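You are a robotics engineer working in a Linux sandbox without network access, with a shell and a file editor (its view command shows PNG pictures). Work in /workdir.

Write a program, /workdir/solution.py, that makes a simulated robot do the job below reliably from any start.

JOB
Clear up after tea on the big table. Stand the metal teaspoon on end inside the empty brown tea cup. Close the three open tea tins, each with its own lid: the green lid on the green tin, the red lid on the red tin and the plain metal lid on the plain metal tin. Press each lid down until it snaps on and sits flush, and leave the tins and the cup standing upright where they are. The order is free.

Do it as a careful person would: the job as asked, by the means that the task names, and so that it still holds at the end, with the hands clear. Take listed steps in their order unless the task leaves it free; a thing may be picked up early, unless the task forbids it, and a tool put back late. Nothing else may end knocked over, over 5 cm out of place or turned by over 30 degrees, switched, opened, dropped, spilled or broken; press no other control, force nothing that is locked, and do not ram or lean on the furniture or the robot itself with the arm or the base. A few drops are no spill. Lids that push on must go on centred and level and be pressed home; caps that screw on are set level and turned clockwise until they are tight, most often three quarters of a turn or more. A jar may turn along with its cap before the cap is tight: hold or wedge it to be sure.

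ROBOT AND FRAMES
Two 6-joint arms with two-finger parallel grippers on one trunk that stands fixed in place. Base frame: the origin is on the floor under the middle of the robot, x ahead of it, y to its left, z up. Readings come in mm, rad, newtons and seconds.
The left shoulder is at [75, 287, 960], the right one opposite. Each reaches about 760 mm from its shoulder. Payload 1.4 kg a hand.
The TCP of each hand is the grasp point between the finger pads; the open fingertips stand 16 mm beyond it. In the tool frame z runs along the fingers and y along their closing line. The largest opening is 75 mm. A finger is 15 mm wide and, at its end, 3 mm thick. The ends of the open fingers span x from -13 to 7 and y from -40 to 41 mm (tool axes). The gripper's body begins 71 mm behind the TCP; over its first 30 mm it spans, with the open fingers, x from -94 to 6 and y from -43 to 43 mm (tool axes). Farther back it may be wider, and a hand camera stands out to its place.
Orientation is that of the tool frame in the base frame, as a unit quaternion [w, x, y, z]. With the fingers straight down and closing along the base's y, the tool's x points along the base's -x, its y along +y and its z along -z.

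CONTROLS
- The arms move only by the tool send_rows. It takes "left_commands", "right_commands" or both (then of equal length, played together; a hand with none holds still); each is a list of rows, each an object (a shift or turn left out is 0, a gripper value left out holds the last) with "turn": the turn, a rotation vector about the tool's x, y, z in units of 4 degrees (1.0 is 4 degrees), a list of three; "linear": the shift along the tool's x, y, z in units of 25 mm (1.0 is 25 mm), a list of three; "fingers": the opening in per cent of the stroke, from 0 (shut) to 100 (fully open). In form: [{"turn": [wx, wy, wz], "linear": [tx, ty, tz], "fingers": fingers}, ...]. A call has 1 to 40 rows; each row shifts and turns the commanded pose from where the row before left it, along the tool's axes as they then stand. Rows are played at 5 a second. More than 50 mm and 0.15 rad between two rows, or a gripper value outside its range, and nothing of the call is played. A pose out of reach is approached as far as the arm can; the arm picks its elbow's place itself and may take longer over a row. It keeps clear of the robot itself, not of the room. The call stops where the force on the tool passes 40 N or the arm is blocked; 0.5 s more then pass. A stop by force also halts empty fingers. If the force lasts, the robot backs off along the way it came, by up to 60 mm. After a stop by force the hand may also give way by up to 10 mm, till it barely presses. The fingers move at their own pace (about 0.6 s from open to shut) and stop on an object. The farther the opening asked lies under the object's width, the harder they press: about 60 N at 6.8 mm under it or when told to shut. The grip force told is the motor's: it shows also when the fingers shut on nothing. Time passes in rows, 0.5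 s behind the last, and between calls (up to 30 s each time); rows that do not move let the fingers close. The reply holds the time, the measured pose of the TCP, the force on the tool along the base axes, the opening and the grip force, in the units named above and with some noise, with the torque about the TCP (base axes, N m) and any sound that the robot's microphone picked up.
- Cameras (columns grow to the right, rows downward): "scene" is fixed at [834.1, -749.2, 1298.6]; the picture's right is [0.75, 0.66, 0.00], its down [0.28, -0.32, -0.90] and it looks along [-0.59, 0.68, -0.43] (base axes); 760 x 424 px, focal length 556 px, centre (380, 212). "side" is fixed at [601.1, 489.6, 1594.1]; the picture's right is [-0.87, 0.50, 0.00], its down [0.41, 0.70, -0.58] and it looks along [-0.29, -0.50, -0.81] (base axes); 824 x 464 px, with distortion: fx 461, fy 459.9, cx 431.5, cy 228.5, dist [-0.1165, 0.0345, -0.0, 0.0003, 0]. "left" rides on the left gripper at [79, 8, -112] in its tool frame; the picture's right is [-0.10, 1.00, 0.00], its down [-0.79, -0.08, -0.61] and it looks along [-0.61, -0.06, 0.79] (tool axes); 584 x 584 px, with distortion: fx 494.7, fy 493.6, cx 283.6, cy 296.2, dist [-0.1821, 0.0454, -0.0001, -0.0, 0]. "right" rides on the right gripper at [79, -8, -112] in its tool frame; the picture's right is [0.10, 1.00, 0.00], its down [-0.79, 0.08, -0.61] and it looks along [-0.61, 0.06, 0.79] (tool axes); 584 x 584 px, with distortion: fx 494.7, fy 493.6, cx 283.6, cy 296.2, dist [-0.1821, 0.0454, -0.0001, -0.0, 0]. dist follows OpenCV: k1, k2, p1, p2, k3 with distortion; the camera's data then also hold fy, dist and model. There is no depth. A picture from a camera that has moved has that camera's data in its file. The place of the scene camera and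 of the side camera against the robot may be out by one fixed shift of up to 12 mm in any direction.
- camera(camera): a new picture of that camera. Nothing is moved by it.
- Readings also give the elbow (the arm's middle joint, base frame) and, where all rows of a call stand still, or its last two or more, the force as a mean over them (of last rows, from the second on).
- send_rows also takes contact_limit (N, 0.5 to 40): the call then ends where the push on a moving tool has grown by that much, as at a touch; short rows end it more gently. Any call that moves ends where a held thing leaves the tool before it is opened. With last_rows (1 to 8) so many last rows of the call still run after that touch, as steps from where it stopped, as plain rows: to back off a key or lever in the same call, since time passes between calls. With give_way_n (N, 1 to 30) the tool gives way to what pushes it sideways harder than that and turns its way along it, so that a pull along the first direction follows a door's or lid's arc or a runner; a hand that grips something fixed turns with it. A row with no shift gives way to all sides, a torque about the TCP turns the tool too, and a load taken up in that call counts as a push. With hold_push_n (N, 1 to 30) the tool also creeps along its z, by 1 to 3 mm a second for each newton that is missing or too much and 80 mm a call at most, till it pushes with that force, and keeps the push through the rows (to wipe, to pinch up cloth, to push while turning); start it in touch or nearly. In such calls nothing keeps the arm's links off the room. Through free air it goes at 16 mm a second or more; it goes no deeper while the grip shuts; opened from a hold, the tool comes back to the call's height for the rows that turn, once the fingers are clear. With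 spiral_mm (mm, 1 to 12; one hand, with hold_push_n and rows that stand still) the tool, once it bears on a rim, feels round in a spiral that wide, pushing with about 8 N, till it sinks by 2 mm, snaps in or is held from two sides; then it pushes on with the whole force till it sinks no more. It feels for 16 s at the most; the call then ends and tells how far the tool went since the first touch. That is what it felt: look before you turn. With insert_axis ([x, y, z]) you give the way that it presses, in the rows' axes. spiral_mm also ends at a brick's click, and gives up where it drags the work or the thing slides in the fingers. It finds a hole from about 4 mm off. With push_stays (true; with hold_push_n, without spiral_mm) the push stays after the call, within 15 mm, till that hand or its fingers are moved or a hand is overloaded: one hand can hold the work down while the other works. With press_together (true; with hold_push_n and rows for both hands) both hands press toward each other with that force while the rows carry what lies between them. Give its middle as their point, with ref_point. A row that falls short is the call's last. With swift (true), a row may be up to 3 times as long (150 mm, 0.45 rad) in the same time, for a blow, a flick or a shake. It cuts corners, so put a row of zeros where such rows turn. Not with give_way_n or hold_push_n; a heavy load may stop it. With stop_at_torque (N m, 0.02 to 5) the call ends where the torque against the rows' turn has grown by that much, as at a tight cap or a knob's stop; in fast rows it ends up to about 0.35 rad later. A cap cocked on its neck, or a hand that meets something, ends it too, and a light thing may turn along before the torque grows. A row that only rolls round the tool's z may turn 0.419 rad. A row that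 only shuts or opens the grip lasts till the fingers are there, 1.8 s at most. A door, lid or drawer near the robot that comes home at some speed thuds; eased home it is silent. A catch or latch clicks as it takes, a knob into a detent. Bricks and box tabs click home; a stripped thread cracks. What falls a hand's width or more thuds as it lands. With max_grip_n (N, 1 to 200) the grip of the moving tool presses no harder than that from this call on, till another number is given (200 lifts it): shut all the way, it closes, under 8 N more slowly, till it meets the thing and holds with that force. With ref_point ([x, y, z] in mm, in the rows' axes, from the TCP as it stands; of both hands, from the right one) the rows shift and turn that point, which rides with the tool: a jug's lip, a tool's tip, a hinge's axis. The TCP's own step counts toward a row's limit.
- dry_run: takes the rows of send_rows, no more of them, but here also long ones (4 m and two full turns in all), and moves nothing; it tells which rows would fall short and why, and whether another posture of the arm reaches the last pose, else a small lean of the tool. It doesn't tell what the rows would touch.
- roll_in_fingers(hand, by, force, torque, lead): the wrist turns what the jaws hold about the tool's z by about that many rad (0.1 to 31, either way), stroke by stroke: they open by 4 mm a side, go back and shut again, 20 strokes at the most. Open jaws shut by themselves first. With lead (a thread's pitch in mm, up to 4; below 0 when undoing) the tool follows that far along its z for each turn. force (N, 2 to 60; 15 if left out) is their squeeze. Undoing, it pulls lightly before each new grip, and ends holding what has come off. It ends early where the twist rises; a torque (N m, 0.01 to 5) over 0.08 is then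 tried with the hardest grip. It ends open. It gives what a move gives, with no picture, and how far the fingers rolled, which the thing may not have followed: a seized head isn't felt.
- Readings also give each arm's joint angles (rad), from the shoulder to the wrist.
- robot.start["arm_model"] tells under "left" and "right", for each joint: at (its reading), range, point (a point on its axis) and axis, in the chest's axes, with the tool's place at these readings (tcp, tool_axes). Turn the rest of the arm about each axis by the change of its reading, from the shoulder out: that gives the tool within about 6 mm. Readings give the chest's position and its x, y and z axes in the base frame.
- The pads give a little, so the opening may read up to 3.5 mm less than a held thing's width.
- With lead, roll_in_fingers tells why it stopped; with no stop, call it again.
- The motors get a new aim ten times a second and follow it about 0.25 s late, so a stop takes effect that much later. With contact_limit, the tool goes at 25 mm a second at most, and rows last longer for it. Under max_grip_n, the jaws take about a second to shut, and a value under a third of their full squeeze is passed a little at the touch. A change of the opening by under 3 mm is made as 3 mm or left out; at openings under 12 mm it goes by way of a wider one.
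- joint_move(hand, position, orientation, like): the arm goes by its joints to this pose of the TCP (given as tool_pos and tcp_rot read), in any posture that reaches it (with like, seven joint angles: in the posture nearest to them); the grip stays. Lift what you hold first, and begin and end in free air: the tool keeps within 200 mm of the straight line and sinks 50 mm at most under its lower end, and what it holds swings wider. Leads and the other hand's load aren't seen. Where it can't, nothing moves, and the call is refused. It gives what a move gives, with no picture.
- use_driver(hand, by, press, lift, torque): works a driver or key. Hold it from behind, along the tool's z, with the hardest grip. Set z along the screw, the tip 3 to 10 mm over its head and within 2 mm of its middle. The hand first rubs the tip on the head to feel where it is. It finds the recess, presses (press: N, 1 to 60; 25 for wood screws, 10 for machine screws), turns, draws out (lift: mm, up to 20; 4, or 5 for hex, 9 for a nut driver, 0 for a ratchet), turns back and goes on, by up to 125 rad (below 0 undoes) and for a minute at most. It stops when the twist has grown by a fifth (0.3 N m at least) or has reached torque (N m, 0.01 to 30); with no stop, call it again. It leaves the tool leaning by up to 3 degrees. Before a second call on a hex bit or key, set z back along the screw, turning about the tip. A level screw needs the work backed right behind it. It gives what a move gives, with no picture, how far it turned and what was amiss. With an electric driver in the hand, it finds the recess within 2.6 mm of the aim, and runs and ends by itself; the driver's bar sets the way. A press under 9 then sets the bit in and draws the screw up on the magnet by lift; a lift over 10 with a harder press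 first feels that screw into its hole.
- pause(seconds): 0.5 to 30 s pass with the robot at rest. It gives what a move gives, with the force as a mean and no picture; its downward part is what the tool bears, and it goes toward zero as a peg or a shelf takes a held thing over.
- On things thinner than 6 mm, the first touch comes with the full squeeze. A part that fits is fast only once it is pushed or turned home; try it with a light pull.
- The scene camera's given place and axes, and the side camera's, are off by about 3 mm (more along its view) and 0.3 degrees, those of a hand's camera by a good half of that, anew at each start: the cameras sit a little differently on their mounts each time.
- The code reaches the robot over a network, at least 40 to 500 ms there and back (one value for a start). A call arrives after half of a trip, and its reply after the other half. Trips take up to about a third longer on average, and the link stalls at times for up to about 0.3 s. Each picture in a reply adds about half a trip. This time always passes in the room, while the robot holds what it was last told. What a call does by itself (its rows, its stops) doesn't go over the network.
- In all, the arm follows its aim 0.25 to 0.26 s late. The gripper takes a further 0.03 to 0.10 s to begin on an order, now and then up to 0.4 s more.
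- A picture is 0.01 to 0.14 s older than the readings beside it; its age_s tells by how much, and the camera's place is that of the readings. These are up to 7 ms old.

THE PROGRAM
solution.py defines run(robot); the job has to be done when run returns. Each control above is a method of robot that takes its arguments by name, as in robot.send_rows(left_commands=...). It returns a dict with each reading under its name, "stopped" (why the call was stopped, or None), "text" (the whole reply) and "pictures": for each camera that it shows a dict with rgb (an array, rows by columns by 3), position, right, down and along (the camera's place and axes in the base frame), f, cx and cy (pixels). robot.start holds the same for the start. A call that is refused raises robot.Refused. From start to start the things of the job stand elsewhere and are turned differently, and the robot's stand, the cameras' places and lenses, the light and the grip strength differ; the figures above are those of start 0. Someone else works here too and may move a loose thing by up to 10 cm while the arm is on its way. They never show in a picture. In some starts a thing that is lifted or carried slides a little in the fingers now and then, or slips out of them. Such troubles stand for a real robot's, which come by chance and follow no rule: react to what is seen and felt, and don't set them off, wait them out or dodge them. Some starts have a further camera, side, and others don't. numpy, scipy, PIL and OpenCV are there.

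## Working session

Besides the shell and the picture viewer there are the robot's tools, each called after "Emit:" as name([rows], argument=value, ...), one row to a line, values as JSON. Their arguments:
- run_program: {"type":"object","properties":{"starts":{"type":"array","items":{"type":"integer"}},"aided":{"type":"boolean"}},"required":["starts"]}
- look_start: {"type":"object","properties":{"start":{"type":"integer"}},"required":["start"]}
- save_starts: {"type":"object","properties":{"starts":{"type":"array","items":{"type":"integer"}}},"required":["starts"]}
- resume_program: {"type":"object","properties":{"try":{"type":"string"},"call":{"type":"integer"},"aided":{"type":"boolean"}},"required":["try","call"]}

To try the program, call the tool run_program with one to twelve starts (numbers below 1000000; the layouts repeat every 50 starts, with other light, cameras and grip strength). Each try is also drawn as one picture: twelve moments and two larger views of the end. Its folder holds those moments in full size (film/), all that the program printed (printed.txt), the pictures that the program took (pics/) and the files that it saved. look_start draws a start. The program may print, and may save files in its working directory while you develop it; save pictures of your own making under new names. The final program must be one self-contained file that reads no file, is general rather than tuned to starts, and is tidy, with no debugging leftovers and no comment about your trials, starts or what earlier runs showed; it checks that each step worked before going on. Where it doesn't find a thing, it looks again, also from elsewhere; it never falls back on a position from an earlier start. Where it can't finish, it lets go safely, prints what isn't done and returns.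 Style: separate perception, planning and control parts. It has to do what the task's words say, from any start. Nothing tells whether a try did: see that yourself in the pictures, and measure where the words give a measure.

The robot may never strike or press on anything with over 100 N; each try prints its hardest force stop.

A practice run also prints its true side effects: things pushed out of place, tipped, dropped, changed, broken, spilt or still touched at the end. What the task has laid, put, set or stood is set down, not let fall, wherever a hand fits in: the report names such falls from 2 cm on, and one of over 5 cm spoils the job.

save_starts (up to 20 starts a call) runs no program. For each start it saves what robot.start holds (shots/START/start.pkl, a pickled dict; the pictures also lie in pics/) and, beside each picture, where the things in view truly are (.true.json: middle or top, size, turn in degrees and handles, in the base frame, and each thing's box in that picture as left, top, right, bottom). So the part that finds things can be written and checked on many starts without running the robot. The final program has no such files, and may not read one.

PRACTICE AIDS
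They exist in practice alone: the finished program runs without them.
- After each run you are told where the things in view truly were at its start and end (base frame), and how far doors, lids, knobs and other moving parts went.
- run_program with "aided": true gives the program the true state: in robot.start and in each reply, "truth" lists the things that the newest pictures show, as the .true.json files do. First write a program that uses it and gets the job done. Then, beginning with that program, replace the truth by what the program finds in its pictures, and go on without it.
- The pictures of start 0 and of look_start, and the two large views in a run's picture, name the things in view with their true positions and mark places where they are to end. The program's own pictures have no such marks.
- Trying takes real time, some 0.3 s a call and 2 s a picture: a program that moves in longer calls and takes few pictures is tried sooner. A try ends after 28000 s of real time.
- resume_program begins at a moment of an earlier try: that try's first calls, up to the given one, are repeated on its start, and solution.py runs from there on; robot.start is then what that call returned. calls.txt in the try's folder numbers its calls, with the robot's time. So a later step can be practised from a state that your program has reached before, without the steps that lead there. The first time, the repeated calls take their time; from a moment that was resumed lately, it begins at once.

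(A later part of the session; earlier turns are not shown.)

View /tmp/a.png

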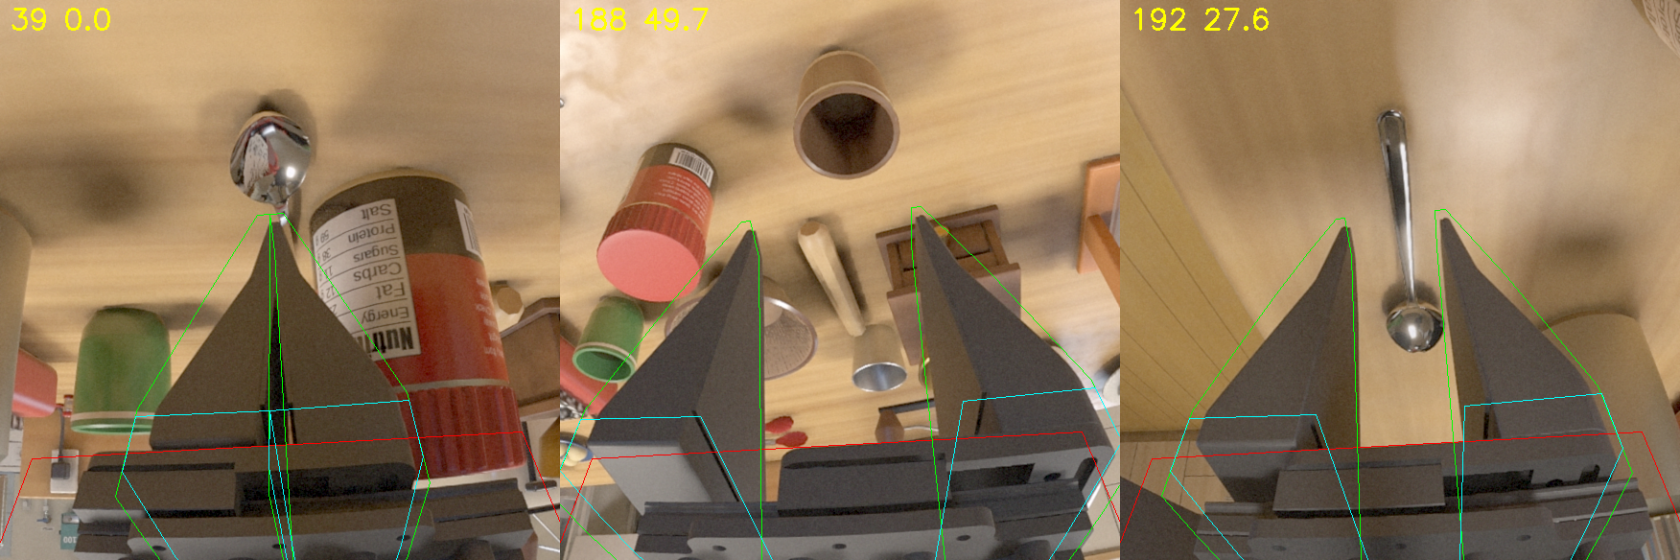

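```bash
cd /workdir && ls dev/src && wc -l dev/src/*.py && cat dev/build.sh
```

```text
00_head.py
10_arm.py
20_view.py
22_fit.py
24_find.py
26_scene.py
30_plan.py
40_control.py
50_job.py
  111 dev/src/00_head.py
  134 dev/src/10_arm.py
   89 dev/src/20_view.py
  167 dev/src/22_fit.py
  184 dev/src/24_find.py
  170 dev/src/26_scene.py
  334 dev/src/30_plan.py
  121 dev/src/40_control.py
  550 dev/src/50_job.py
 1860 total
#!/bin/bash
cd /workdir
if [ "$1" = final ]; then cat dev/src/*.py | grep -v '#D$' > solution.py; else cat dev/src/*.py dev/rec.py > solution.py; fi
python -c "import ast;ast.parse(open('/workdir/solution.py').read())" && wc -l solution.py
```

```bash
cd /workdir && bash dev/build.sh final && cat dev/src/00_head.py dev/src/10_arm.py dev/src/30_plan.py
```

```text
1829 solution.py
"""Clear up after tea: close three tins with their lids, stand the teaspoon in the brown cup.

Parts: geometry, the arm's model, perception, planning, control, and the job itself.
Lengths are in mm, angles in rad, positions in the base frame unless said otherwise.
"""
from contextlib import suppress
from dataclasses import dataclass
from itertools import combinations, product
from typing import NamedTuple

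import cv2
import numpy as np
from scipy.ndimage import maximum_filter
from scipy.optimize import least_squares
from scipy.spatial.transform import Rotation

# ============================================================ geometry

UP = np.array([0.0, 0.0, 1.0])
DEG = np.pi / 180


def length(v):
    return np.linalg.norm(v, axis=-1)


def unit(v):
    return v / np.maximum(np.linalg.norm(v, axis=-1, keepdims=True), 1e-12)


def rot_x(a):
    c, s = np.cos(a), np.sin(a)
    return np.array([[1, 0, 0], [0, c, -s], [0, s, c]])


def rot_y(a):
    c, s = np.cos(a), np.sin(a)
    return np.array([[c, 0, s], [0, 1, 0], [-s, 0, c]])


def rot_z(a):
    c, s = np.cos(a), np.sin(a)
    return np.array([[c, -s, 0], [s, c, 0], [0, 0, 1]])


def turn_by(vector):
    return Rotation.from_rotvec(vector).as_matrix()


def turn_of(matrix):
    return Rotation.from_matrix(matrix).as_rotvec()


def angle_between(a, b):
    return np.arctan2(length(np.cross(a, b)), a @ b)


def turn_between(a, b):
    """The shortest turn that takes direction a to direction b."""
    return turn_by(unit(np.cross(a, b)) * angle_between(a, b))


def heading(yaw):
    return np.array([np.cos(yaw), np.sin(yaw), 0.0])


def yaw_of(v):
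    return np.arctan2(v[1], v[0])


def across(v, axis):
    """The part of v that lies square to a unit axis."""
    return v - (v @ axis)[..., None] * axis


def square_to(axis):
    """Two unit vectors square to an axis and to each other; for an upright one, y and -x."""
    first = unit(np.cross(axis, [1.0, 0.0, 0.0] if abs(axis[0]) < 0.8 else UP))
    return first, np.cross(axis, first)


def circle(axis, count):
    """Unit vectors evenly spread round an axis."""
    first, second = square_to(axis)
    angles = np.linspace(0, 2 * np.pi, count, endpoint=False)
    return np.outer(np.cos(angles), first) + np.outer(np.sin(angles), second)


def hand_axes(yaw, pitch):
    """Tool axes with a level closing line; the fingers lean by pitch from straight down toward yaw."""
    return rot_z(yaw) @ rot_y(np.pi - pitch)


class Pose(NamedTuple):
    pos: np.ndarray
    axes: np.ndarray

    def apply(self, points):
        return self.pos + points @ self.axes.T

    def shifted(self, by):
        return Pose(self.pos + by, self.axes)

    def then(self, inner):
        """Where a pose lies that is given in this one's frame."""
        return Pose(self.apply(inner.pos), self.axes @ inner.axes)

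    def inverse(self):
        return Pose(-self.pos @ self.axes, self.axes.T)


# ============================================================ the arm's model

class Kinematics:
    """Closed-form model of one arm as its motors read it, measured out of robot.start['arm_model']."""

    def __init__(self, model, chest):
        used = [0, 1, 3, 4, 5, 6]
        points = np.array(model["point"])[used] + chest
        axes = np.array(model["axis"])[used]
        tcp, tool = np.array(model["tcp"]) + chest, np.array(model["tool_axes"]).T
        wrist = points[4] + axes[4] * ((points[3] - points[4]) @ axes[4])
        self.foot = np.array([points[0, 0], points[0, 1], points[1, 2]])
        self.crank = length(points[1, :2] - points[0, :2])
        self.upper = length(points[2] - points[1])
        self.fore = length(points[3] - points[2])
        self.neck = length(wrist - points[3])
        self.wrist_to_tcp = tool.T @ (tcp - wrist)
        self.home = self.inverse(Pose(tcp, tool))
        sign = np.sign(np.sum(self.frames(self.home)[1] * axes, axis=1))
        spans = np.array(model["range"])[used] - np.array(model["at"])[used, None]
        self.limits = np.sort(self.home[:, None] + sign[:, None] * spans, axis=1)

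    def frames(self, q):
        """The pose of the TCP, the joints' axes, and points on them."""
        turn = rot_z(q[0])
        side = turn[:, 1]
        pitch = np.cumsum(q[1:4])
        link = [turn @ [np.sin(a), 0.0, np.cos(a)] for a in pitch]
        shoulder = self.foot + self.crank * turn[:, 0]
        elbow = shoulder + self.upper * link[0]
        knuckle = elbow + self.fore * link[1]
        wrist = knuckle + self.neck * link[2]
        hand = turn @ rot_y(pitch[2])
        tool = hand @ rot_x(q[4]) @ rot_z(q[5])
        axes = np.array([UP, side, side, side, hand[:, 0], tool[:, 2]])
        points = np.array([self.foot, shoulder, elbow, knuckle, wrist, wrist])
        return Pose(wrist + tool @ self.wrist_to_tcp, tool), axes, points

    def pose(self, q):
        return self.frames(q)[0]

    def inverse(self, pose):
        """Joint angles for a pose; the elbow is straight where the pose is too far."""
        wrist = pose.apply(-self.wrist_to_tcp) - self.foot
        yaw = yaw_of(wrist)
        local = rot_z(-yaw) @ pose.axes
        pitch = np.arctan2(local[0, 2], local[2, 2]) % (2 * np.pi)
        swing = -np.arcsin(np.clip(local[1, 2], -1, 1))
        roll = yaw_of((rot_x(-swing) @ rot_y(-pitch) @ local)[:, 0])
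        out = length(wrist[:2]) - self.crank - self.neck * np.sin(pitch)
        high = wrist[2] - self.neck * np.cos(pitch)
        cosine = (out ** 2 + high ** 2 - self.upper ** 2 - self.fore ** 2) / (2 * self.upper * self.fore)
        bend = np.arccos(np.clip(cosine, -1, 1))
        lift = np.arctan2(out, high) - np.arctan2(self.fore * np.sin(bend), self.upper + self.fore * np.cos(bend))
        return np.array([yaw, lift, bend, pitch - lift - bend, swing, roll])

    def room(self, q):
        """How far the joints are from the nearest limit, or from a straight elbow."""
        return min(np.min(q - self.limits[:, 0]), np.min(self.limits[:, 1] - q), q[2] - 0.25)

    def allowed(self, q):
        """The nearest joint angles that keep within the limits, with the elbow bent."""
        short = max(0.2 - q[2], 0.0)
        bent = q + short * np.array([0, -0.5, 1, -0.5, 0, 0])
        return np.clip(bent, self.limits[:, 0] + 0.01, self.limits[:, 1] - 0.01)

    def levers(self, q):
        """How the TCP moves with each joint, one row a joint."""
        pose, axes, points = self.frames(q)
        return np.cross(axes, pose.pos - points)


def read_pose(reply, side):
    w, x, y, z = reply[f"{side}_tcp_rot"]
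    return Pose(np.array(reply[f"{side}_tool_pos"], float), Rotation.from_quat([x, y, z, w]).as_matrix())


def camera_pose(picture):
    u, _, vt = np.linalg.svd(np.array([picture["right"], picture["down"], picture["along"]], float).T)
    return Pose(np.array(picture["position"], float), u @ vt)


class ArmModel:
    """Where a hand truly is for given joint readings. The errors are learnt from the hand's pictures."""

    JOINT_DOUBT = np.array([0.5, 0.5, 0.5, 3.0, 3.0, 3.0]) * DEG
    PLACE_DOUBT = 5.0

    def __init__(self, start, side):
        self.side = side
        self.kinematics = Kinematics(start["arm_model"][side], np.array(start["chest position"]))
        self.mount = read_pose(start, side).inverse().then(camera_pose(start["pictures"][side]))
        self.mount_error = np.zeros(3)
        self.errors = np.zeros(9)

    def pose(self, joints):
        return self.kinematics.pose(joints + self.errors[:6]).shifted(self.errors[6:])

    def joints(self, pose):
        return self.kinematics.inverse(pose.shifted(-self.errors[6:])) - self.errors[:6]

    def between(self, start, goal, part):
        """The pose that part of the way along: the TCP goes straight, the hand turns as the joints do."""
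        first, last = self.joints(start), self.joints(goal)
        return Pose(start.pos + part * (goal.pos - start.pos), self.pose(first + part * (last - first)).axes)

    def joints_in(self, picture):
        """The joint readings at which the hand took a picture."""
        return self.kinematics.inverse(camera_pose(picture).then(self.mount.inverse()))

    def room(self, pose):
        """How freely a pose is reached, in rad of the joints; below zero, it is not."""
        joints = self.joints(pose)
        return min(self.kinematics.room(joints), self.kinematics.room(joints + self.errors[:6]),
                   0.03 + self.gap_to_trunk(self.kinematics.pose(joints)) / 100)

    def gap_to_trunk(self, pose):
        """How much nearer the robot lets a hand come to the trunk's beam and to its own arm's foot."""
        tcp, camera, wrist = pose.apply(np.array([np.zeros(3), self.mount.pos, -self.kinematics.wrist_to_tcp])) \
            - self.kinematics.foot
        return min(max(camera[0] - 135, camera[2] + 75), max(tcp[0] - 175, tcp[2] + 60),
                   length(camera[:2]) - 100, max(length(wrist[:2]) - 195, wrist[2] - 60))

    def bearing(self, place):
        """The yaw of a place as seen from the arm's foot."""
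        return yaw_of(place - self.kinematics.foot)

    def strain(self):
        """The errors as multiples of what is to be expected of them."""
        home = self.kinematics.home
        shift = self.pose(home).pos - self.kinematics.pose(home).pos
        return np.r_[self.errors[:6] / self.JOINT_DOUBT, shift / self.PLACE_DOUBT]


# ============================================================ planning

CLEAR_HEIGHT = TABLE + 165.0
NO_LOAD = np.zeros((0, 3))
GRIP_DEPTH = 5.0
LID_PITCHES = np.array([30, 35, 25, 40, 20]) * DEG
HANDLE_OPENING, BOWL_OPENING = 28.0, 50.0
CUP_DEPTH = 69.0
CUP_ENTRY = CUP_DEPTH + 15.0
GOOD, FAIR, TIGHT, POOR = 16.0, 8.0, 2.0, -12.0
CAMERA_HULL = np.array(list(product((-24, 24), (-24, 24), (2, -28))), float)
WRIST_HULL = np.array(list(product((-80, 0), (-36, 36), (-100, -200))), float)


def wire(hulls):
    """Points on all the lines between the corners of each of some convex bodies."""
    lines = [np.linspace(a, b, 2 + int(length(b - a) / 20)) for hull in hulls for a, b in combinations(hull, 2)]
    return np.unique(np.vstack(lines).round(), axis=0)


class LidPlan(NamedTuple):
    merit: float
    side: str
    yaw: float
    pitch: float


class SpoonGrip(NamedTuple):
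    """A grip on the spoon at along, facing its bowl (1) or its handle's end (-1).

    The hand leans along the spoon by pitch and, in tight places, to the side by roll.
    """
    facing: int
    pitch: float
    along: float
    roll: float = 0.0

    @property
    def opening(self):
        return HANDLE_OPENING if self.along < SPOON.NECK else BOWL_OPENING

    @property
    def awkwardness(self):
        """The middle of the handle is the surest place to hold."""
        return np.interp(self.along, (-56, -42, -28, -10, 8, SPOON.BOWL), (7, 2, 0, 0, 2, 6)) + 12 * abs(self.roll)

    @property
    def suits_cup(self):
        return self.facing > 0 and not self.roll and SPOON.TIP - self.along > CUP_DEPTH + 25

    def held(self):
        """The spoon's pose in the tool frame, if the fingertips were on the table as they shut."""
        axes = rot_x(self.roll) @ hand_axes(0.0 if self.facing > 0 else np.pi, self.pitch)
        tips = np.array(list(product((-7, 7), (-self.opening / 2, self.opening / 2), [16]))) @ axes.T
        pos = np.array([self.along - 11 * axes[0, 2], -11 * axes[1, 2], 0.5 - tips[:, 2].min()])
        return Pose(pos, axes).inverse()

    def load(self):
        return self.held().apply(SPOON.hull())

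    def hand_for(self, spoon):
        return Pose(spoon.pos, spoon.axes).then(self.held().inverse())


class SpoonPull(NamedTuple):
    """Shut fingertips set on the spoon at along, to draw it over the table. The yaw counts from its length."""
    yaw: float
    pitch: float
    along: float

    opening = 0.0

    def hand_for(self, spoon):
        axes = hand_axes(self.yaw, self.pitch)
        return Pose(spoon.pos, spoon.axes).then(Pose([self.along, 0, 3] - axes @ [4, 0, 16], axes))


class SpoonPlan(NamedTuple):
    """With lay_at, the spoon is only laid down or drawn there, to be taken anew."""
    merit: float
    side: str
    grip: tuple
    lay_at: Pose


NO_SPOON_PLAN = SpoonPlan(-np.inf, "", None, None)


def merit_of(plan):
    return plan.merit


def gap_to(posts, points):
    """The least distance from points to upright cylinders; below zero inside."""
    out = length(points[:, None, :2] - posts[:, :2]) - posts[:, 2]
    over = points[:, None, 2] - posts[:, 3]
    return np.min(np.where((out > 0) & (over > 0), np.hypot(out, over), np.maximum(out, over)), initial=np.inf)


def lid_way(top, yaw, pitch):
    """Hand poses at a lid with its top there: to look at it, just behind it, and round it."""
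    grasp = Pose(top - GRIP_DEPTH * UP, hand_axes(yaw, pitch))
    behind = grasp.shifted(-35 * heading(yaw))
    return behind.shifted(48 * UP), behind, grasp


def lid_in_hand(pitch):
    return lid_way(np.zeros(3), 0.0, pitch)[2].inverse().then(standing(np.zeros(3)))


def spoon_in_cup(rim, yaw, lean):
    """The spoon with its bowl on the cup's bottom and its handle leaning away from yaw, just off the rim."""
    axes = rot_z(yaw) @ rot_y(np.pi / 2 - lean)
    tip = rim - CUP_DEPTH * UP + max(CUP_DEPTH * np.tan(lean) - 19, 0.0) * heading(yaw)
    return Pose(tip - axes @ [SPOON.TIP, 0, SPOON.bowl_height], axes)


class Planner:
    """Chooses poses that one arm reaches and in which its hand keeps clear of the things on the table."""

    def __init__(self, model, scene):
        self.model, self.scene = model, scene
        self.failed_grips, self.tried_yaws = [], []
        camera = model.mount.apply(CAMERA_HULL)
        stalk = np.vstack([camera[camera[:, 2] < model.mount.pos[2]], [[0, -20, -110], [0, 20, -110]]])
        self.hands = {opening: wire([WRIST_HULL, camera, stalk] + gripper_hulls(opening))
                      for opening in (OPEN, HANDLE_OPENING, BOWL_OPENING, SpoonPull.opening)}

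    def hover(self, pose, load=NO_LOAD):
        """A pose above the given one, drawn in if need be, with hand and load over everything on the table."""
        lowest = pose.apply(np.vstack([self.hands[OPEN], load]))[:, 2].min()
        above = pose.shifted(max(CLEAR_HEIGHT - lowest, 0.0) * UP)
        inward = -heading(self.model.bearing(pose.pos))
        choices = (above.shifted(back * inward) for back in range(0, 150, 20))
        return next((choice for choice in choices if self.model.room(choice) > 0.03), above)

    def viewpoint(self, point, yaw, height=345.0):
        """A reachable pose with the camera that high over the table and the point in its clear field, or None."""
        for pitch in np.arange(10, 45, 8) * DEG:
            axes = hand_axes(yaw, pitch)
            sight = axes @ rot_y(-20 * DEG) @ UP
            eye = point + sight * (TABLE + height - point[2]) / sight[2]
            pose = Pose(eye - axes @ self.model.mount.pos, axes)
            if self.model.room(pose) > 0.1:
                return pose
        return None

    def merit(self, way, target, place, opening=OPEN, load=NO_LOAD):
        """How good it is to come down from above and go through the poses of way; -inf if out of reach.

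        It counts the gap to other things and to the table, the joints' room, and how far the hand
        juts out behind the target, where things stand that are not known.
        """
        room = min(self.model.room(pose) for pose in way)
        if room < 0.03:
            return -np.inf
        above = self.hover(way[0], load)
        if self.model.room(above) < 0.03:
            return -np.inf
        way = [Pose(pos, above.axes) for pos in np.linspace(above.pos, way[0].pos, 4)[1:-1]] + list(way)
        hand = self.hands[opening]
        points = np.vstack([pose.apply(np.vstack([hand, load])) for pose in way])
        bulk = np.vstack([pose.apply(hand[hand[:, 2] < -35]) for pose in way])
        gap = min(gap_to(self.scene.posts(target), points), gap_to(self.scene.posts(), bulk), bulk[:, 2].min() - TABLE)
        return min(gap, 10 + 0.5 * (gap - 10), 18) + 30 * min(room, 0.2) - 0.3 * self.jut(points, place) - 6

    def jut(self, points, place):
        limit = max(self.scene.depth(place) + 45, self.scene.back())
        return np.max(self.scene.depth(points[points[:, 2] < TABLE + 200]), initial=limit) - limit

    def approach(self, name, top, pitch, load=NO_LOAD):
        """The best (merit, yaw) for taking a lid whose top is there, or for bringing it there as a load.

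        Where there is room, a further try comes from another side, and so sees the thing in another light.
        """
        def repeats(yaw):
            return sum(thing == name and abs(yaw - tried) < 15 * DEG for thing, tried in self.tried_yaws)

        bearing = self.model.bearing(top)
        far = 0.02 * (length(top - self.model.kinematics.foot) - 450)
        options = []
        for turn in np.arange(-100, 101, 10) * DEG:
            way = lid_way(top, bearing + turn, pitch)
            merit = self.merit(way[::2] if len(load) else way, name, top, load=load)
            options.append((merit - 7 * abs(turn) - far, bearing + turn))
        roomy = [(merit, yaw) for merit, yaw in options if merit > 0] or [max(options)]
        return max(roomy, key=lambda option: option[0] - 8 * repeats(option[1]))

    def onto_tin(self, tin, pitch, load):
        return self.approach(tin, self.scene.places[tin] + LID_RISE * UP, pitch, load)

    def lay_lid(self, lid, top, pitch, load):
        """The top and the yaw for laying a lid down: where it lay or, if that is no longer clear, beside it."""
        options = []
        for place in [top] + [spot.pos for spot in self.scene.spots_near(top, [0.0], 20 * circle(UP, 4))][:20]:
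            merit, yaw = self.approach(lid, place, pitch, load)
            options.append((merit, place, yaw))
            if merit > 0:
                break
        return max(options, key=lambda option: option[0])[1:]

    def plan_lid(self, lid, tin):
        plans = []
        for pitch in LID_PITCHES:
            taking, yaw = self.approach(lid, self.scene.places[lid], pitch)
            setting, _ = self.onto_tin(tin, pitch, lid_in_hand(pitch).apply(self.scene.shapes[lid].hull()))
            merit = 0.75 * min(taking, setting) + 0.25 * max(taking, setting) - 0.25 * abs(pitch / DEG - 30)
            plans.append(LidPlan(merit, self.model.side, yaw, pitch))
            if merit > GOOD:
                break
        return max(plans)

    def plan_press(self, tin):
        options = [(*self.approach(tin, self.scene.places[tin], pitch), pitch) for pitch in LID_PITCHES]
        return max(LidPlan(merit - 0.25 * abs(pitch / DEG - 25), self.model.side, yaw, pitch)
                   for merit, yaw, pitch in options)

    def at_spoon(self, grip, spoon):
        """The merit of taking the spoon, or laying it down, in that pose with that grip."""
        merit = self.merit([grip.hand_for(spoon)], "spoon", self.scene.spoon.pos, grip.opening, grip.load())
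        return merit - grip.awkwardness - 2 * self.failed_grips.count(grip)

    def pull(self, along, goal):
        """The best plan for drawing the spoon to the goal, with the fingertips on it at along."""
        spoon, plans = self.scene.spoon, []
        for yaw, pitch in product(np.arange(0, 360, 15) * DEG, np.array([10, 20, 30]) * DEG):
            pull = SpoonPull(yaw, pitch, along)
            merit = self.merit([pull.hand_for(spoon), pull.hand_for(goal)], "spoon", spoon.pos, pull.opening)
            plans.append(SpoonPlan(merit - 4 * self.failed_grips.count(pull), self.model.side, pull, goal))
        return max(plans, key=merit_of)

    def low_way(self, grip, start, goal, place, rises=(0, 15, 35, 70)):
        """The lowest clear way that takes the spoon from start to over a goal near place; empty if there is none."""
        body, posts = np.vstack([self.hands[grip.opening], grip.load()]), self.scene.posts("spoon")
        lows = [pose.apply(body)[:, 2].min() for pose in (start, goal)]
        farthest = max(self.scene.spoon.pos, place, key=self.scene.depth)
        for rise in rises:
            way = [pose.shifted((max(lows) + rise - low) * UP) for pose, low in zip((start, goal), lows)]
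            if self.model.room(way[1]) > 0.03 and gap_to(posts, way[1].apply(body)) > 14:
                poses = [self.model.between(*way, part) for part in np.linspace(0.05, 1, 16)]
                points = np.vstack([pose.apply(body) for pose in poses])
                gap = min(gap_to(posts, points), points[:, 2].min() - TABLE)
                if gap > 14 and min(map(self.model.room, poses)) > 0.03 and self.jut(points, farthest) < 20:
                    return way
        return []

    def toward_cup(self, grip, start, in_cup):
        """A low way that brings the spoon level toward the cup and farther onto the table; may be empty."""
        def safety(spoon, rise=0):
            nearest_to_edge = self.scene.depth(spoon.apply(np.outer([0, 2 * SPOON.END], [1, 0, 0]))).min()
            return nearest_to_edge - 0.1 * length(spoon.pos - in_cup.pos) - rise

        def turned(place, more=0.0):
            """The spoon lying level, with the wrist rolled about as the cup needs it."""
            swing = self.model.bearing(place) - self.model.bearing(in_cup.pos)
            return Pose(np.append(place[:2], TABLE + 25), rot_z(yaw_of(in_cup.axes[:, 0]) + swing + more))

        shifts = np.array(list(product(range(-180, 61, 20), range(-320, 121, 40), [0]))) @ self.scene.table_axes.T
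        spoons = [turned(in_cup.pos + shift, more) for shift, more in product(shifts, (0, 20 * DEG, -20 * DEG))]
        as_it_is = min(safety(self.scene.spoon), safety(turned(self.scene.spoon.pos)))
        options = [(spoon, rise) for spoon, rise in product(spoons, (0, 25))
                   if safety(spoon, rise) > as_it_is and self.scene.depth(spoon.pos - self.scene.spoon.pos) > -15]
        entry = grip.hand_for(in_cup).shifted(CUP_ENTRY * UP)
        for spoon, rise in sorted(options, key=lambda option: -safety(*option)):
            way = self.low_way(grip, start, grip.hand_for(spoon), in_cup.pos, [rise])
            if way and self.low_way(grip, way[1], entry, in_cup.pos):
                return way
        return []

    def into_cup(self, grip):
        """The best (merit, yaw, lean) for standing the spoon in the cup from that grip."""
        rim, options = self.scene.places["cup"], []
        if self.viewpoint(rim, self.model.bearing(rim)) is None:
            return -np.inf, 0.0, 0.0
        for yaw, lean in product(np.arange(0, 360, 15) * DEG, np.array([12, 20, 26]) * DEG):
            hand = grip.hand_for(spoon_in_cup(rim, yaw, lean))
            merit = self.merit([hand.shifted(CUP_ENTRY * UP), hand], "cup", rim, grip.opening, grip.load())
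            options.append((merit - 0.15 * abs(lean / DEG - 20) - 2 * abs(self.model.joints(hand)[5]), yaw, lean))
        return max(options)


def spoon_grips():
    pitches, places = np.arange(-16, 33, 8) * DEG, (-28.0, -42.0, -56.0, -10.0, 8.0, SPOON.BOWL)
    choices = [*product((1, -1), pitches, places),
               *product((1, -1), pitches[::2], places[3:], (-12 * DEG, 12 * DEG)),
               *product((1, -1), pitches[:5:2], places[3:], (-24 * DEG, 24 * DEG))]
    return [SpoonGrip(*choice) for choice in choices]


def plan_pull(takers, planners, scene):
    """How one of the takers is to draw the spoon along its length, out to where the fingers fit round it."""
    best = NO_SPOON_PLAN
    for along, distance in product((SPOON.END + 15, SPOON.BOWL), (80, 60, 40)):
        goal = Pose(scene.spoon.pos + np.sign(along) * distance * scene.spoon.axes[:, 0], scene.spoon.axes)
        if scene.on_table([goal], np.array([[along, 0, 0]])):
            plan = max((planner.pull(along, goal) for planner in takers), key=merit_of)
            later = max(planner.at_spoon(grip, goal) for planner, grip in product(planners, spoon_grips()))
            best = max(best, plan._replace(merit=min(plan.merit, later)), key=merit_of)
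    return best


def plan_spoon(takers, planners, scene):
    """How one of the takers is to take the spoon: to stand it in the cup, or else to make it lie more handily."""
    grips = list(product(planners, spoon_grips()))
    for_cup = [(planner.into_cup(grip)[0], planner, grip) for planner, grip in grips if grip.suits_cup]
    for_cup = sorted((entry for entry in for_cup if entry[0] > 0), key=lambda entry: -entry[0])

    def direct(spoon, allowed):
        best = NO_SPOON_PLAN
        for merit, planner, grip in for_cup:
            if merit > best.merit and planner in allowed:
                merit = min(merit, planner.at_spoon(grip, spoon))
                best = max(best, SpoonPlan(merit, planner.model.side, grip, None), key=merit_of)
        return best

    best = direct(scene.spoon, takers)
    takes = [(planner.at_spoon(grip, scene.spoon), planner, grip) for planner, grip in grips if planner in takers]
    takes = sorted(takes, key=lambda entry: -entry[0])[:8]
    if takes[0][0] < TIGHT:
        pull = plan_pull(takers, planners, scene)
        if pull.merit > takes[0][0] + 3:
            return pull
    ends = np.outer([SPOON.END, SPOON.BOWL], [1, 0, 0])
    for spoon in scene.spots_near(scene.spoon.pos, np.arange(0, 360, 30) * DEG, ends):
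        if best.merit > FAIR:
            break
        later = direct(spoon, planners).merit
        for merit, planner, grip in takes:
            if min(merit, later) - 3 > best.merit:
                merit = min(merit, later, planner.at_spoon(grip, spoon)) - 3
                best = max(best, SpoonPlan(merit, planner.model.side, grip, spoon), key=merit_of)
    return best
```

```bash
cd /workdir && cat dev/src/40_control.py && sed -n 1,250p dev/src/50_job.py
```

```text
# ============================================================ control

class Setback(Exception):
    """A step did not work out; the job may try it again."""


class Arm:
    """Brings one hand to true poses, although its joints are soft and stick."""

    LAG = np.array([3.0, 9.0, 9.0, 5.0, 5.0, 5.0]) * 1e-3
    CLOSE_ENOUGH = np.array([1.0, 1.5, 1.5, 3.0, 3.0, 4.0]) * 1e-3
    STIFFNESS = np.array([80.0, 80.0, 80.0, 10.0, 10.0, 10.0]) * 1e3
    SLANT = 0.2
    REST = {"linear": [0.0, 0.0, 0.0]}

    def __init__(self, robot, side):
        self.robot, self.side = robot, side
        self.model = ArmModel(robot.start, side)
        self.snaps = 0
        self.read(robot.start)
        self.aim = self.joints

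    @property
    def pose(self):
        return self.model.pose(self.joints)

    def read(self, reply):
        self.reply = reply
        self.joints = self.model.kinematics.inverse(read_pose(reply, self.side))
        self.opening = reply[f"{self.side}_grip_width"]
        self.snaps += "snap" in str(reply.get("heard", ""))

    def anchor(self):
        """In free air, command the pose that the hand has, so that the commanded pose is known exactly."""
        keys = "tool_pos", "tcp_rot", "joint angles"
        position, orientation, like = (self.reply[f"{self.side}_{key}"] for key in keys)
        self.aim = self.joints
        try:
            self.read(self.robot.joint_move(hand=self.side, position=position, orientation=orientation, like=like))
        except self.robot.Refused as refusal:
            print(f"{self.side} arm: {refusal}")

    def send(self, rows):
        try:
            self.read(self.robot.send_rows(**{f"{self.side}_commands": rows}))
        except self.robot.Refused as refusal:
            raise Setback(str(refusal)) from refusal
        if self.reply["stopped"] or "out of reach" in self.reply["text"]:
            self.aim = self.joints
            raise Setback(self.reply["stopped"] or "a pose was out of reach")

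    def steps(self, start, end, turn_rate):
        """The way between two sets of joint angles, as rows of allowed size with the angles they lead to."""
        step = self.model.kinematics.pose(start).inverse().then(self.model.kinematics.pose(end))
        turn = turn_of(step.axes)
        if length(step.pos) < 48 and length(turn) < turn_rate:
            return [({"linear": (step.pos / 25).tolist(), "turn": (turn / (4 * DEG)).tolist()}, end)]
        middle = (start + end) / 2
        return self.steps(start, middle, turn_rate) + self.steps(middle, end, turn_rate)

    def follow(self, aims, turn_rate=0.145):
        """Lead the commanded pose through these joint angles, kept within the joints' limits."""
        aims = [self.model.kinematics.allowed(aim) for aim in aims]
        steps = [step for start, end in zip([self.aim] + aims, aims) for step in self.steps(start, end, turn_rate)]
        for first in range(0, len(steps), 39):
            rows, reached = zip(*steps[first:first + 39])
            self.send([*rows, self.REST])
            self.aim = reached[-1]

    def move(self, *goals, step=30.0):
        """Take the TCP along straight lines, easing in and out, each joint led by its friction's lag."""
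        start, joints, aims = self.pose, self.joints, []
        lead = np.clip(self.aim - joints, -self.LAG, self.LAG)
        for goal in goals:
            swing = np.abs(self.model.joints(goal) - joints).max()
            count = int(max(length(goal.pos - start.pos) / step, swing / 0.09)) + 2
            for part in (1 - np.cos(np.linspace(0, np.pi, count + 1)[1:])) / 2:
                before, joints = joints, self.model.joints(self.model.between(start, goal, part))
                lead = np.where(np.abs(joints - before) > 3e-4, np.sign(joints - before) * self.LAG, lead)
                aims.append(joints + lead)
            start = goal
        self.follow(aims)

    def settle(self, goal, within=1.0, tries=5):
        """Work off what friction leaves of a move, till the TCP is that near to the goal."""
        target = self.model.joints(goal)
        for _ in range(tries):
            if length((goal.pos - self.pose.pos) * [1, 1, 0.6]) < within:
                break
            miss, pull = target - self.joints, self.aim - self.joints
            way = np.sign(miss)
            lead = way * np.clip(way * pull, 0.7 * self.LAG, 3 * self.LAG)
            self.follow([np.where(np.abs(miss) > self.CLOSE_ENOUGH, target + lead, self.aim)])
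        note('  settle', self.pose.pos - goal.pos, np.degrees(turn_of(self.pose.axes @ goal.axes.T)))  #D

    def nudge(self, shift):
        """Shift the commanded pose slowly, whatever the hand is touching."""
        start, parts = self.model.pose(self.aim), np.linspace(0, 1, int(length(shift) / 5) + 2)[1:]
        self.follow([self.model.joints(start.shifted(part * shift)) for part in parts])

    def bear(self, pose, force):
        """Hold a pose at the hand's present height and push down, by stretching each joint's spring.

        The push slants a little with the fingers: enough to spare the soft wrist, too little to tip a tin.
        """
        joints = self.model.joints(pose.shifted((self.pose.pos - pose.pos)[2] * UP))
        push = force * (self.SLANT * unit(across(pose.axes[:, 2], UP)) - UP)
        self.follow([joints + self.model.kinematics.levers(joints) @ push / self.STIFFNESS], turn_rate=0.03)

    def set_fingers(self, opening):
        self.send([{"fingers": 100 * opening / OPEN}, self.REST])

    def look(self):
        view = View(self.robot.camera(camera=self.side)["pictures"][self.side], self.model, self.opening)
        self.joints = view.joints
        return view

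    def look_from_afar(self):
        return Picture(self.robot.camera(camera="scene")["pictures"]["scene"])


# ============================================================ the job

COLOURS = ("green", "red", "metal")
ATTEMPTS = 5
ROUNDS = 14


class Hand:
    """One arm with its planner, and what it carries."""

    def __init__(self, arm, scene):
        self.arm, self.scene = arm, scene
        self.planner = Planner(arm.model, scene)
        self.outward = np.sign(arm.model.kinematics.foot[1])
        self.shape = self.held = None

    def load(self):
        return self.held.apply(self.shape.hull()) if self.held else NO_LOAD

    def lift(self):
        self.arm.move(self.arm.pose.shifted(25 * UP), step=8.0)

    def travel(self, goal):
        """Go up, over the things, and down to the goal."""
        ends = self.arm.pose, goal
        up, over = (self.planner.hover(pose, self.load()) for pose in ends)
        way = [pose for pose, end in zip((up, over), ends) if length(pose.pos - end.pos) > 3]
        self.arm.move(*way, goal)

    def come_down(self, goal, tries=2):
        self.arm.settle(goal.shifted((self.arm.pose.pos - goal.pos)[2] * UP), within=1.5, tries=3)
        self.arm.move(goal, step=5.0)
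        self.arm.settle(goal, within=1.5, tries=tries)

    def park(self):
        rest = Pose(self.arm.model.kinematics.foot + [200, 150 * self.outward, 40], hand_axes(0.0, 5 * DEG))
        if length(self.arm.pose.pos - rest.pos) > 40:
            self.travel(rest)

    def look(self):
        """A picture, with what a held lid hides left out."""
        view = self.arm.look()
        if isinstance(self.shape, Round):
            held = find_in_hand(view, self.shape, self.held)
            if held is None:
                raise Setback("the lid is not seen between the fingers")
            note('  held', held.pos, np.degrees(turn_of(turn_between(self.held.axes[:,2], held.axes[:,2]))))  #D
            self.held = held
            view.cover(view.hand.apply(self.load()))
        return view

    def confirm(self, name):
        """The exact fix of the thing that the hand faces, or None if it is not where it was."""
        self.planner.tried_yaws.append((name, yaw_of(self.arm.pose.axes[:, 2])))
        return self.scene.confirm(self.look(), name)

    def look_at(self, point, yaw):
        """A picture of a point from above, in a list that is empty if the arm cannot get there."""
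        pose = self.planner.viewpoint(point, yaw)
        if pose is None:
            return []
        self.travel(pose)
        return [self.look()]

    def sweep(self, turn):
        """Pictures of this arm's half of the table."""
        points = ((370, 290, 14), (510, 290, 100), (510, 90, 100), (370, 90, 14))
        return [view for x, y, height in points
                for view in self.look_at(np.array([x, y * self.outward, TABLE + height]), -turn * self.outward)]

    def spot(self, name):
        """Look where a thing was and, if it is gone, round about."""
        place = self.scene.place_of(name)
        bearing = self.arm.model.bearing(place)
        for ahead, aside, turn in ((0, 0, 0), (-70, 0, 0), (60, 0, 0), (0, 80, -0.5), (0, -80, 0.5)):
            if name in self.scene.take_in(self.look_at(place + rot_z(bearing) @ [ahead, aside, 0], bearing + turn)):
                note('spot', name, self.scene.place_of(name), ahead, aside)  #D
                return
        self.scene.forget(name)
        raise Setback(f"the {name} is not where it was")

    def let_go(self, opening, retreat):
        self.shape = self.held = None
        self.arm.set_fingers(opening)
        self.arm.move(self.arm.pose.shifted(retreat), step=8.0)

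    def put_down(self):
        """As a last resort, lower what the hand holds till it rests on something, and let go."""
        height = self.arm.pose.apply(self.load())[:, 2].min() - TABLE
        with suppress(Setback):
            self.arm.move(self.arm.pose.shifted(-height * UP), step=4.0)
        self.let_go(min(self.arm.opening + 25, OPEN), 30 * UP)

    def press(self, seat):
        """Push down ever harder with the hand at that pose, till a snap is heard or the hand strays."""
        snaps = self.arm.snaps
        for force in range(4, 36, 3):
            with suppress(Setback):
                self.arm.bear(seat, force)
            astray = self.arm.pose.pos - seat.pos
            note('  press', force, astray)  #D
            if self.arm.snaps > snaps or length(astray[:2]) > 10 or astray[2] < -35:
                break
        for _ in range(2):
            self.arm.bear(seat, 1.0)

    def views_of_cup(self):
        """Pictures of the cup, taken as they are asked for: from where the hand is, then from other sides."""
        yield self.look()
        self.spot("cup")
        rim = self.scene.places["cup"]
        for turn in (0.0, 0.5, -0.5):
            yield from self.look_at(rim, self.arm.model.bearing(rim) + turn)

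    def sees_spoon_in_cup(self, times):
        """Whether that many pictures show the spoon standing in the cup."""
        for view in self.views_of_cup():
            cup = find_close_by(view, "cup", CUP, self.scene.places["cup"])
            note('  cup seen', cup is not None)  #D
            times -= cup is not None and handle_shows(view, cup.pos)
            if times == 0:
                return True
        return False


class Work:
    """Something done with one thing in one hand. After a setback, the thing is put back where it lay."""

    def __init__(self, hand, name):
        self.hand, self.arm, self.scene, self.name = hand, hand.arm, hand.scene, name

    def __enter__(self):
        return self

    def __exit__(self, kind, setback, trace):
        if kind is not Setback:
            return
        for _ in range(3):
            with suppress(Setback):
                self.give_up()
                return
        if self.hand.held:
            self.scene.forget(self.name)
            self.hand.put_down()

    def give_up(self):
        self.arm.send([Arm.REST] * 3)
        if self.hand.held and not self.still_held():
            note('LOST', self.name)  #D
            self.hand.shape = self.hand.held = None
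            self.scene.forget(self.name)
        if not self.hand.held:
            self.arm.set_fingers(min(self.arm.opening + 25, OPEN))
        self.hand.lift()
        self.arm.anchor()
        if self.hand.held:
            self.put_back()


class LidWork(Work):
    """Takes one lid to its tin and presses it home."""

    TILT = 6 * DEG
    SHORT = 4.5

    def __init__(self, hand, lid, tin, plan):
        super().__init__(hand, lid)
        self.tin, self.plan, self.yaw, self.pitch = tin, plan, plan.yaw, plan.pitch
        self.shape, self.lay_at = self.scene.shapes[lid], self.scene.places[lid]

    def still_held(self):
        return self.arm.opening > self.shape.radius

    def slide_round(self, rise):
        """Slide the open fingers round the lid from behind, which centres it; its pose in the hand, or None."""
        self.hand.travel(lid_way(self.scene.places[self.name], self.yaw, self.pitch)[0])
        fix = self.hand.confirm(self.name)
        if fix is None:
            raise Setback(f"the {self.name} is not where it was")
        note('lid', fix.pos, fix.score)  #D
        _, behind, grasp = lid_way(fix.pos + rise * UP, self.yaw, self.pitch)
        self.arm.move(behind, step=12.0)
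        self.arm.settle(behind)
        for _ in range(3):
            self.arm.move(grasp, step=3.0)
            self.arm.settle(grasp, within=2.0, tries=3)
            view = self.hand.look()
            held = find_in_hand(view, self.shape, lid_in_hand(self.pitch))
            if held is None:
                break
            grasp = lid_way(view.hand.apply(held.pos) + rise * UP, self.yaw, self.pitch)[2]
            note('  round', view.hand.apply(held.pos) - fix.pos, grasp.pos - view.hand.pos)  #D
            if length(grasp.pos - view.hand.pos) < 4.0:
                return held
        return None

    def take(self):
        self.arm.set_fingers(OPEN)
        held = self.slide_round(0.0) or self.slide_round(4.0)
        if held is None:
            raise Setback(f"the {self.name} did not come between the fingers")
        self.arm.set_fingers(0.0)
        if self.arm.opening < 2 * self.shape.radius - 7:
            raise Setback(f"the fingers missed the {self.name}")
        self.hand.shape, self.hand.held = self.shape, held
        self.scene.forget(self.name)
        self.hand.lift()

    def put_back(self):
        with suppress(Setback):
            self.hand.look()
        top, self.yaw = self.hand.planner.lay_lid(self.name, self.lay_at, self.pitch, self.hand.load())
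        goal = self.hand_with(top - self.shape.height * UP)
        self.hand.travel(goal.shifted(25 * UP))
        self.hand.come_down(goal)
        self.hand.let_go(OPEN, 15 * UP - 30 * heading(self.yaw))
        self.scene.places[self.name] = top

    def hand_with(self, mouth, tilt=0.0):
        """The hand's pose with the middle of the lid's mouth there and its near edge lowered by tilt."""
        axes = hand_axes(self.yaw, self.pitch)
        axis = np.cos(tilt) * UP - np.sin(tilt) * heading(self.yaw)
        axes = turn_between(axes @ self.hand.held.axes[:, 2], axis) @ axes
        return Pose(mouth - axes @ self.hand.held.apply(-self.shape.height * UP), axes)

    def mouth(self):
        return self.arm.pose.then(self.hand.held).apply(-self.shape.height * UP)

    def face_tin(self):
        """Carry the lid to just short of the tin; the middle of the tin's top, or None if it is not there."""
        merit, self.yaw = self.hand.planner.onto_tin(self.tin, self.pitch, self.hand.load())
        if merit < POOR:
            raise Setback(f"the {self.tin} cannot be reached with the lid")
        self.hand.travel(self.hand_with(self.scene.places[self.tin] - 35 * heading(self.yaw) + 27 * UP))
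        fix = self.hand.confirm(self.tin)
        note('tin', merit, fix and (fix.pos, round(fix.score,2), round(fix.seen,2)))  #D
        return fix and fix.pos

    def hook(self, top):
        """Hook the lid's near edge behind the neck and slide it on till it drops over; whether it did."""
        frame = rot_z(self.yaw)
        start = self.hand_with(top + frame @ [-self.SHORT, 0, 11], self.TILT)
        self.arm.move(start, step=8.0)
        self.arm.settle(start, within=2.5, tries=2)
        fix = fit(self.hand.look(), self.scene.shapes[self.tin], standing(top), (3.0, 3.0, 1.0), 0.3 * DEG)
        note('  tin again', fix.pos - top, fix.score, fix.seen)  #D
        if fix.score < 0.45:
            return False
        self.arm.move(self.hand_with(fix.pos + frame @ [-self.SHORT, 0, 0], self.TILT), step=3.0)
        for _ in range(20):
```

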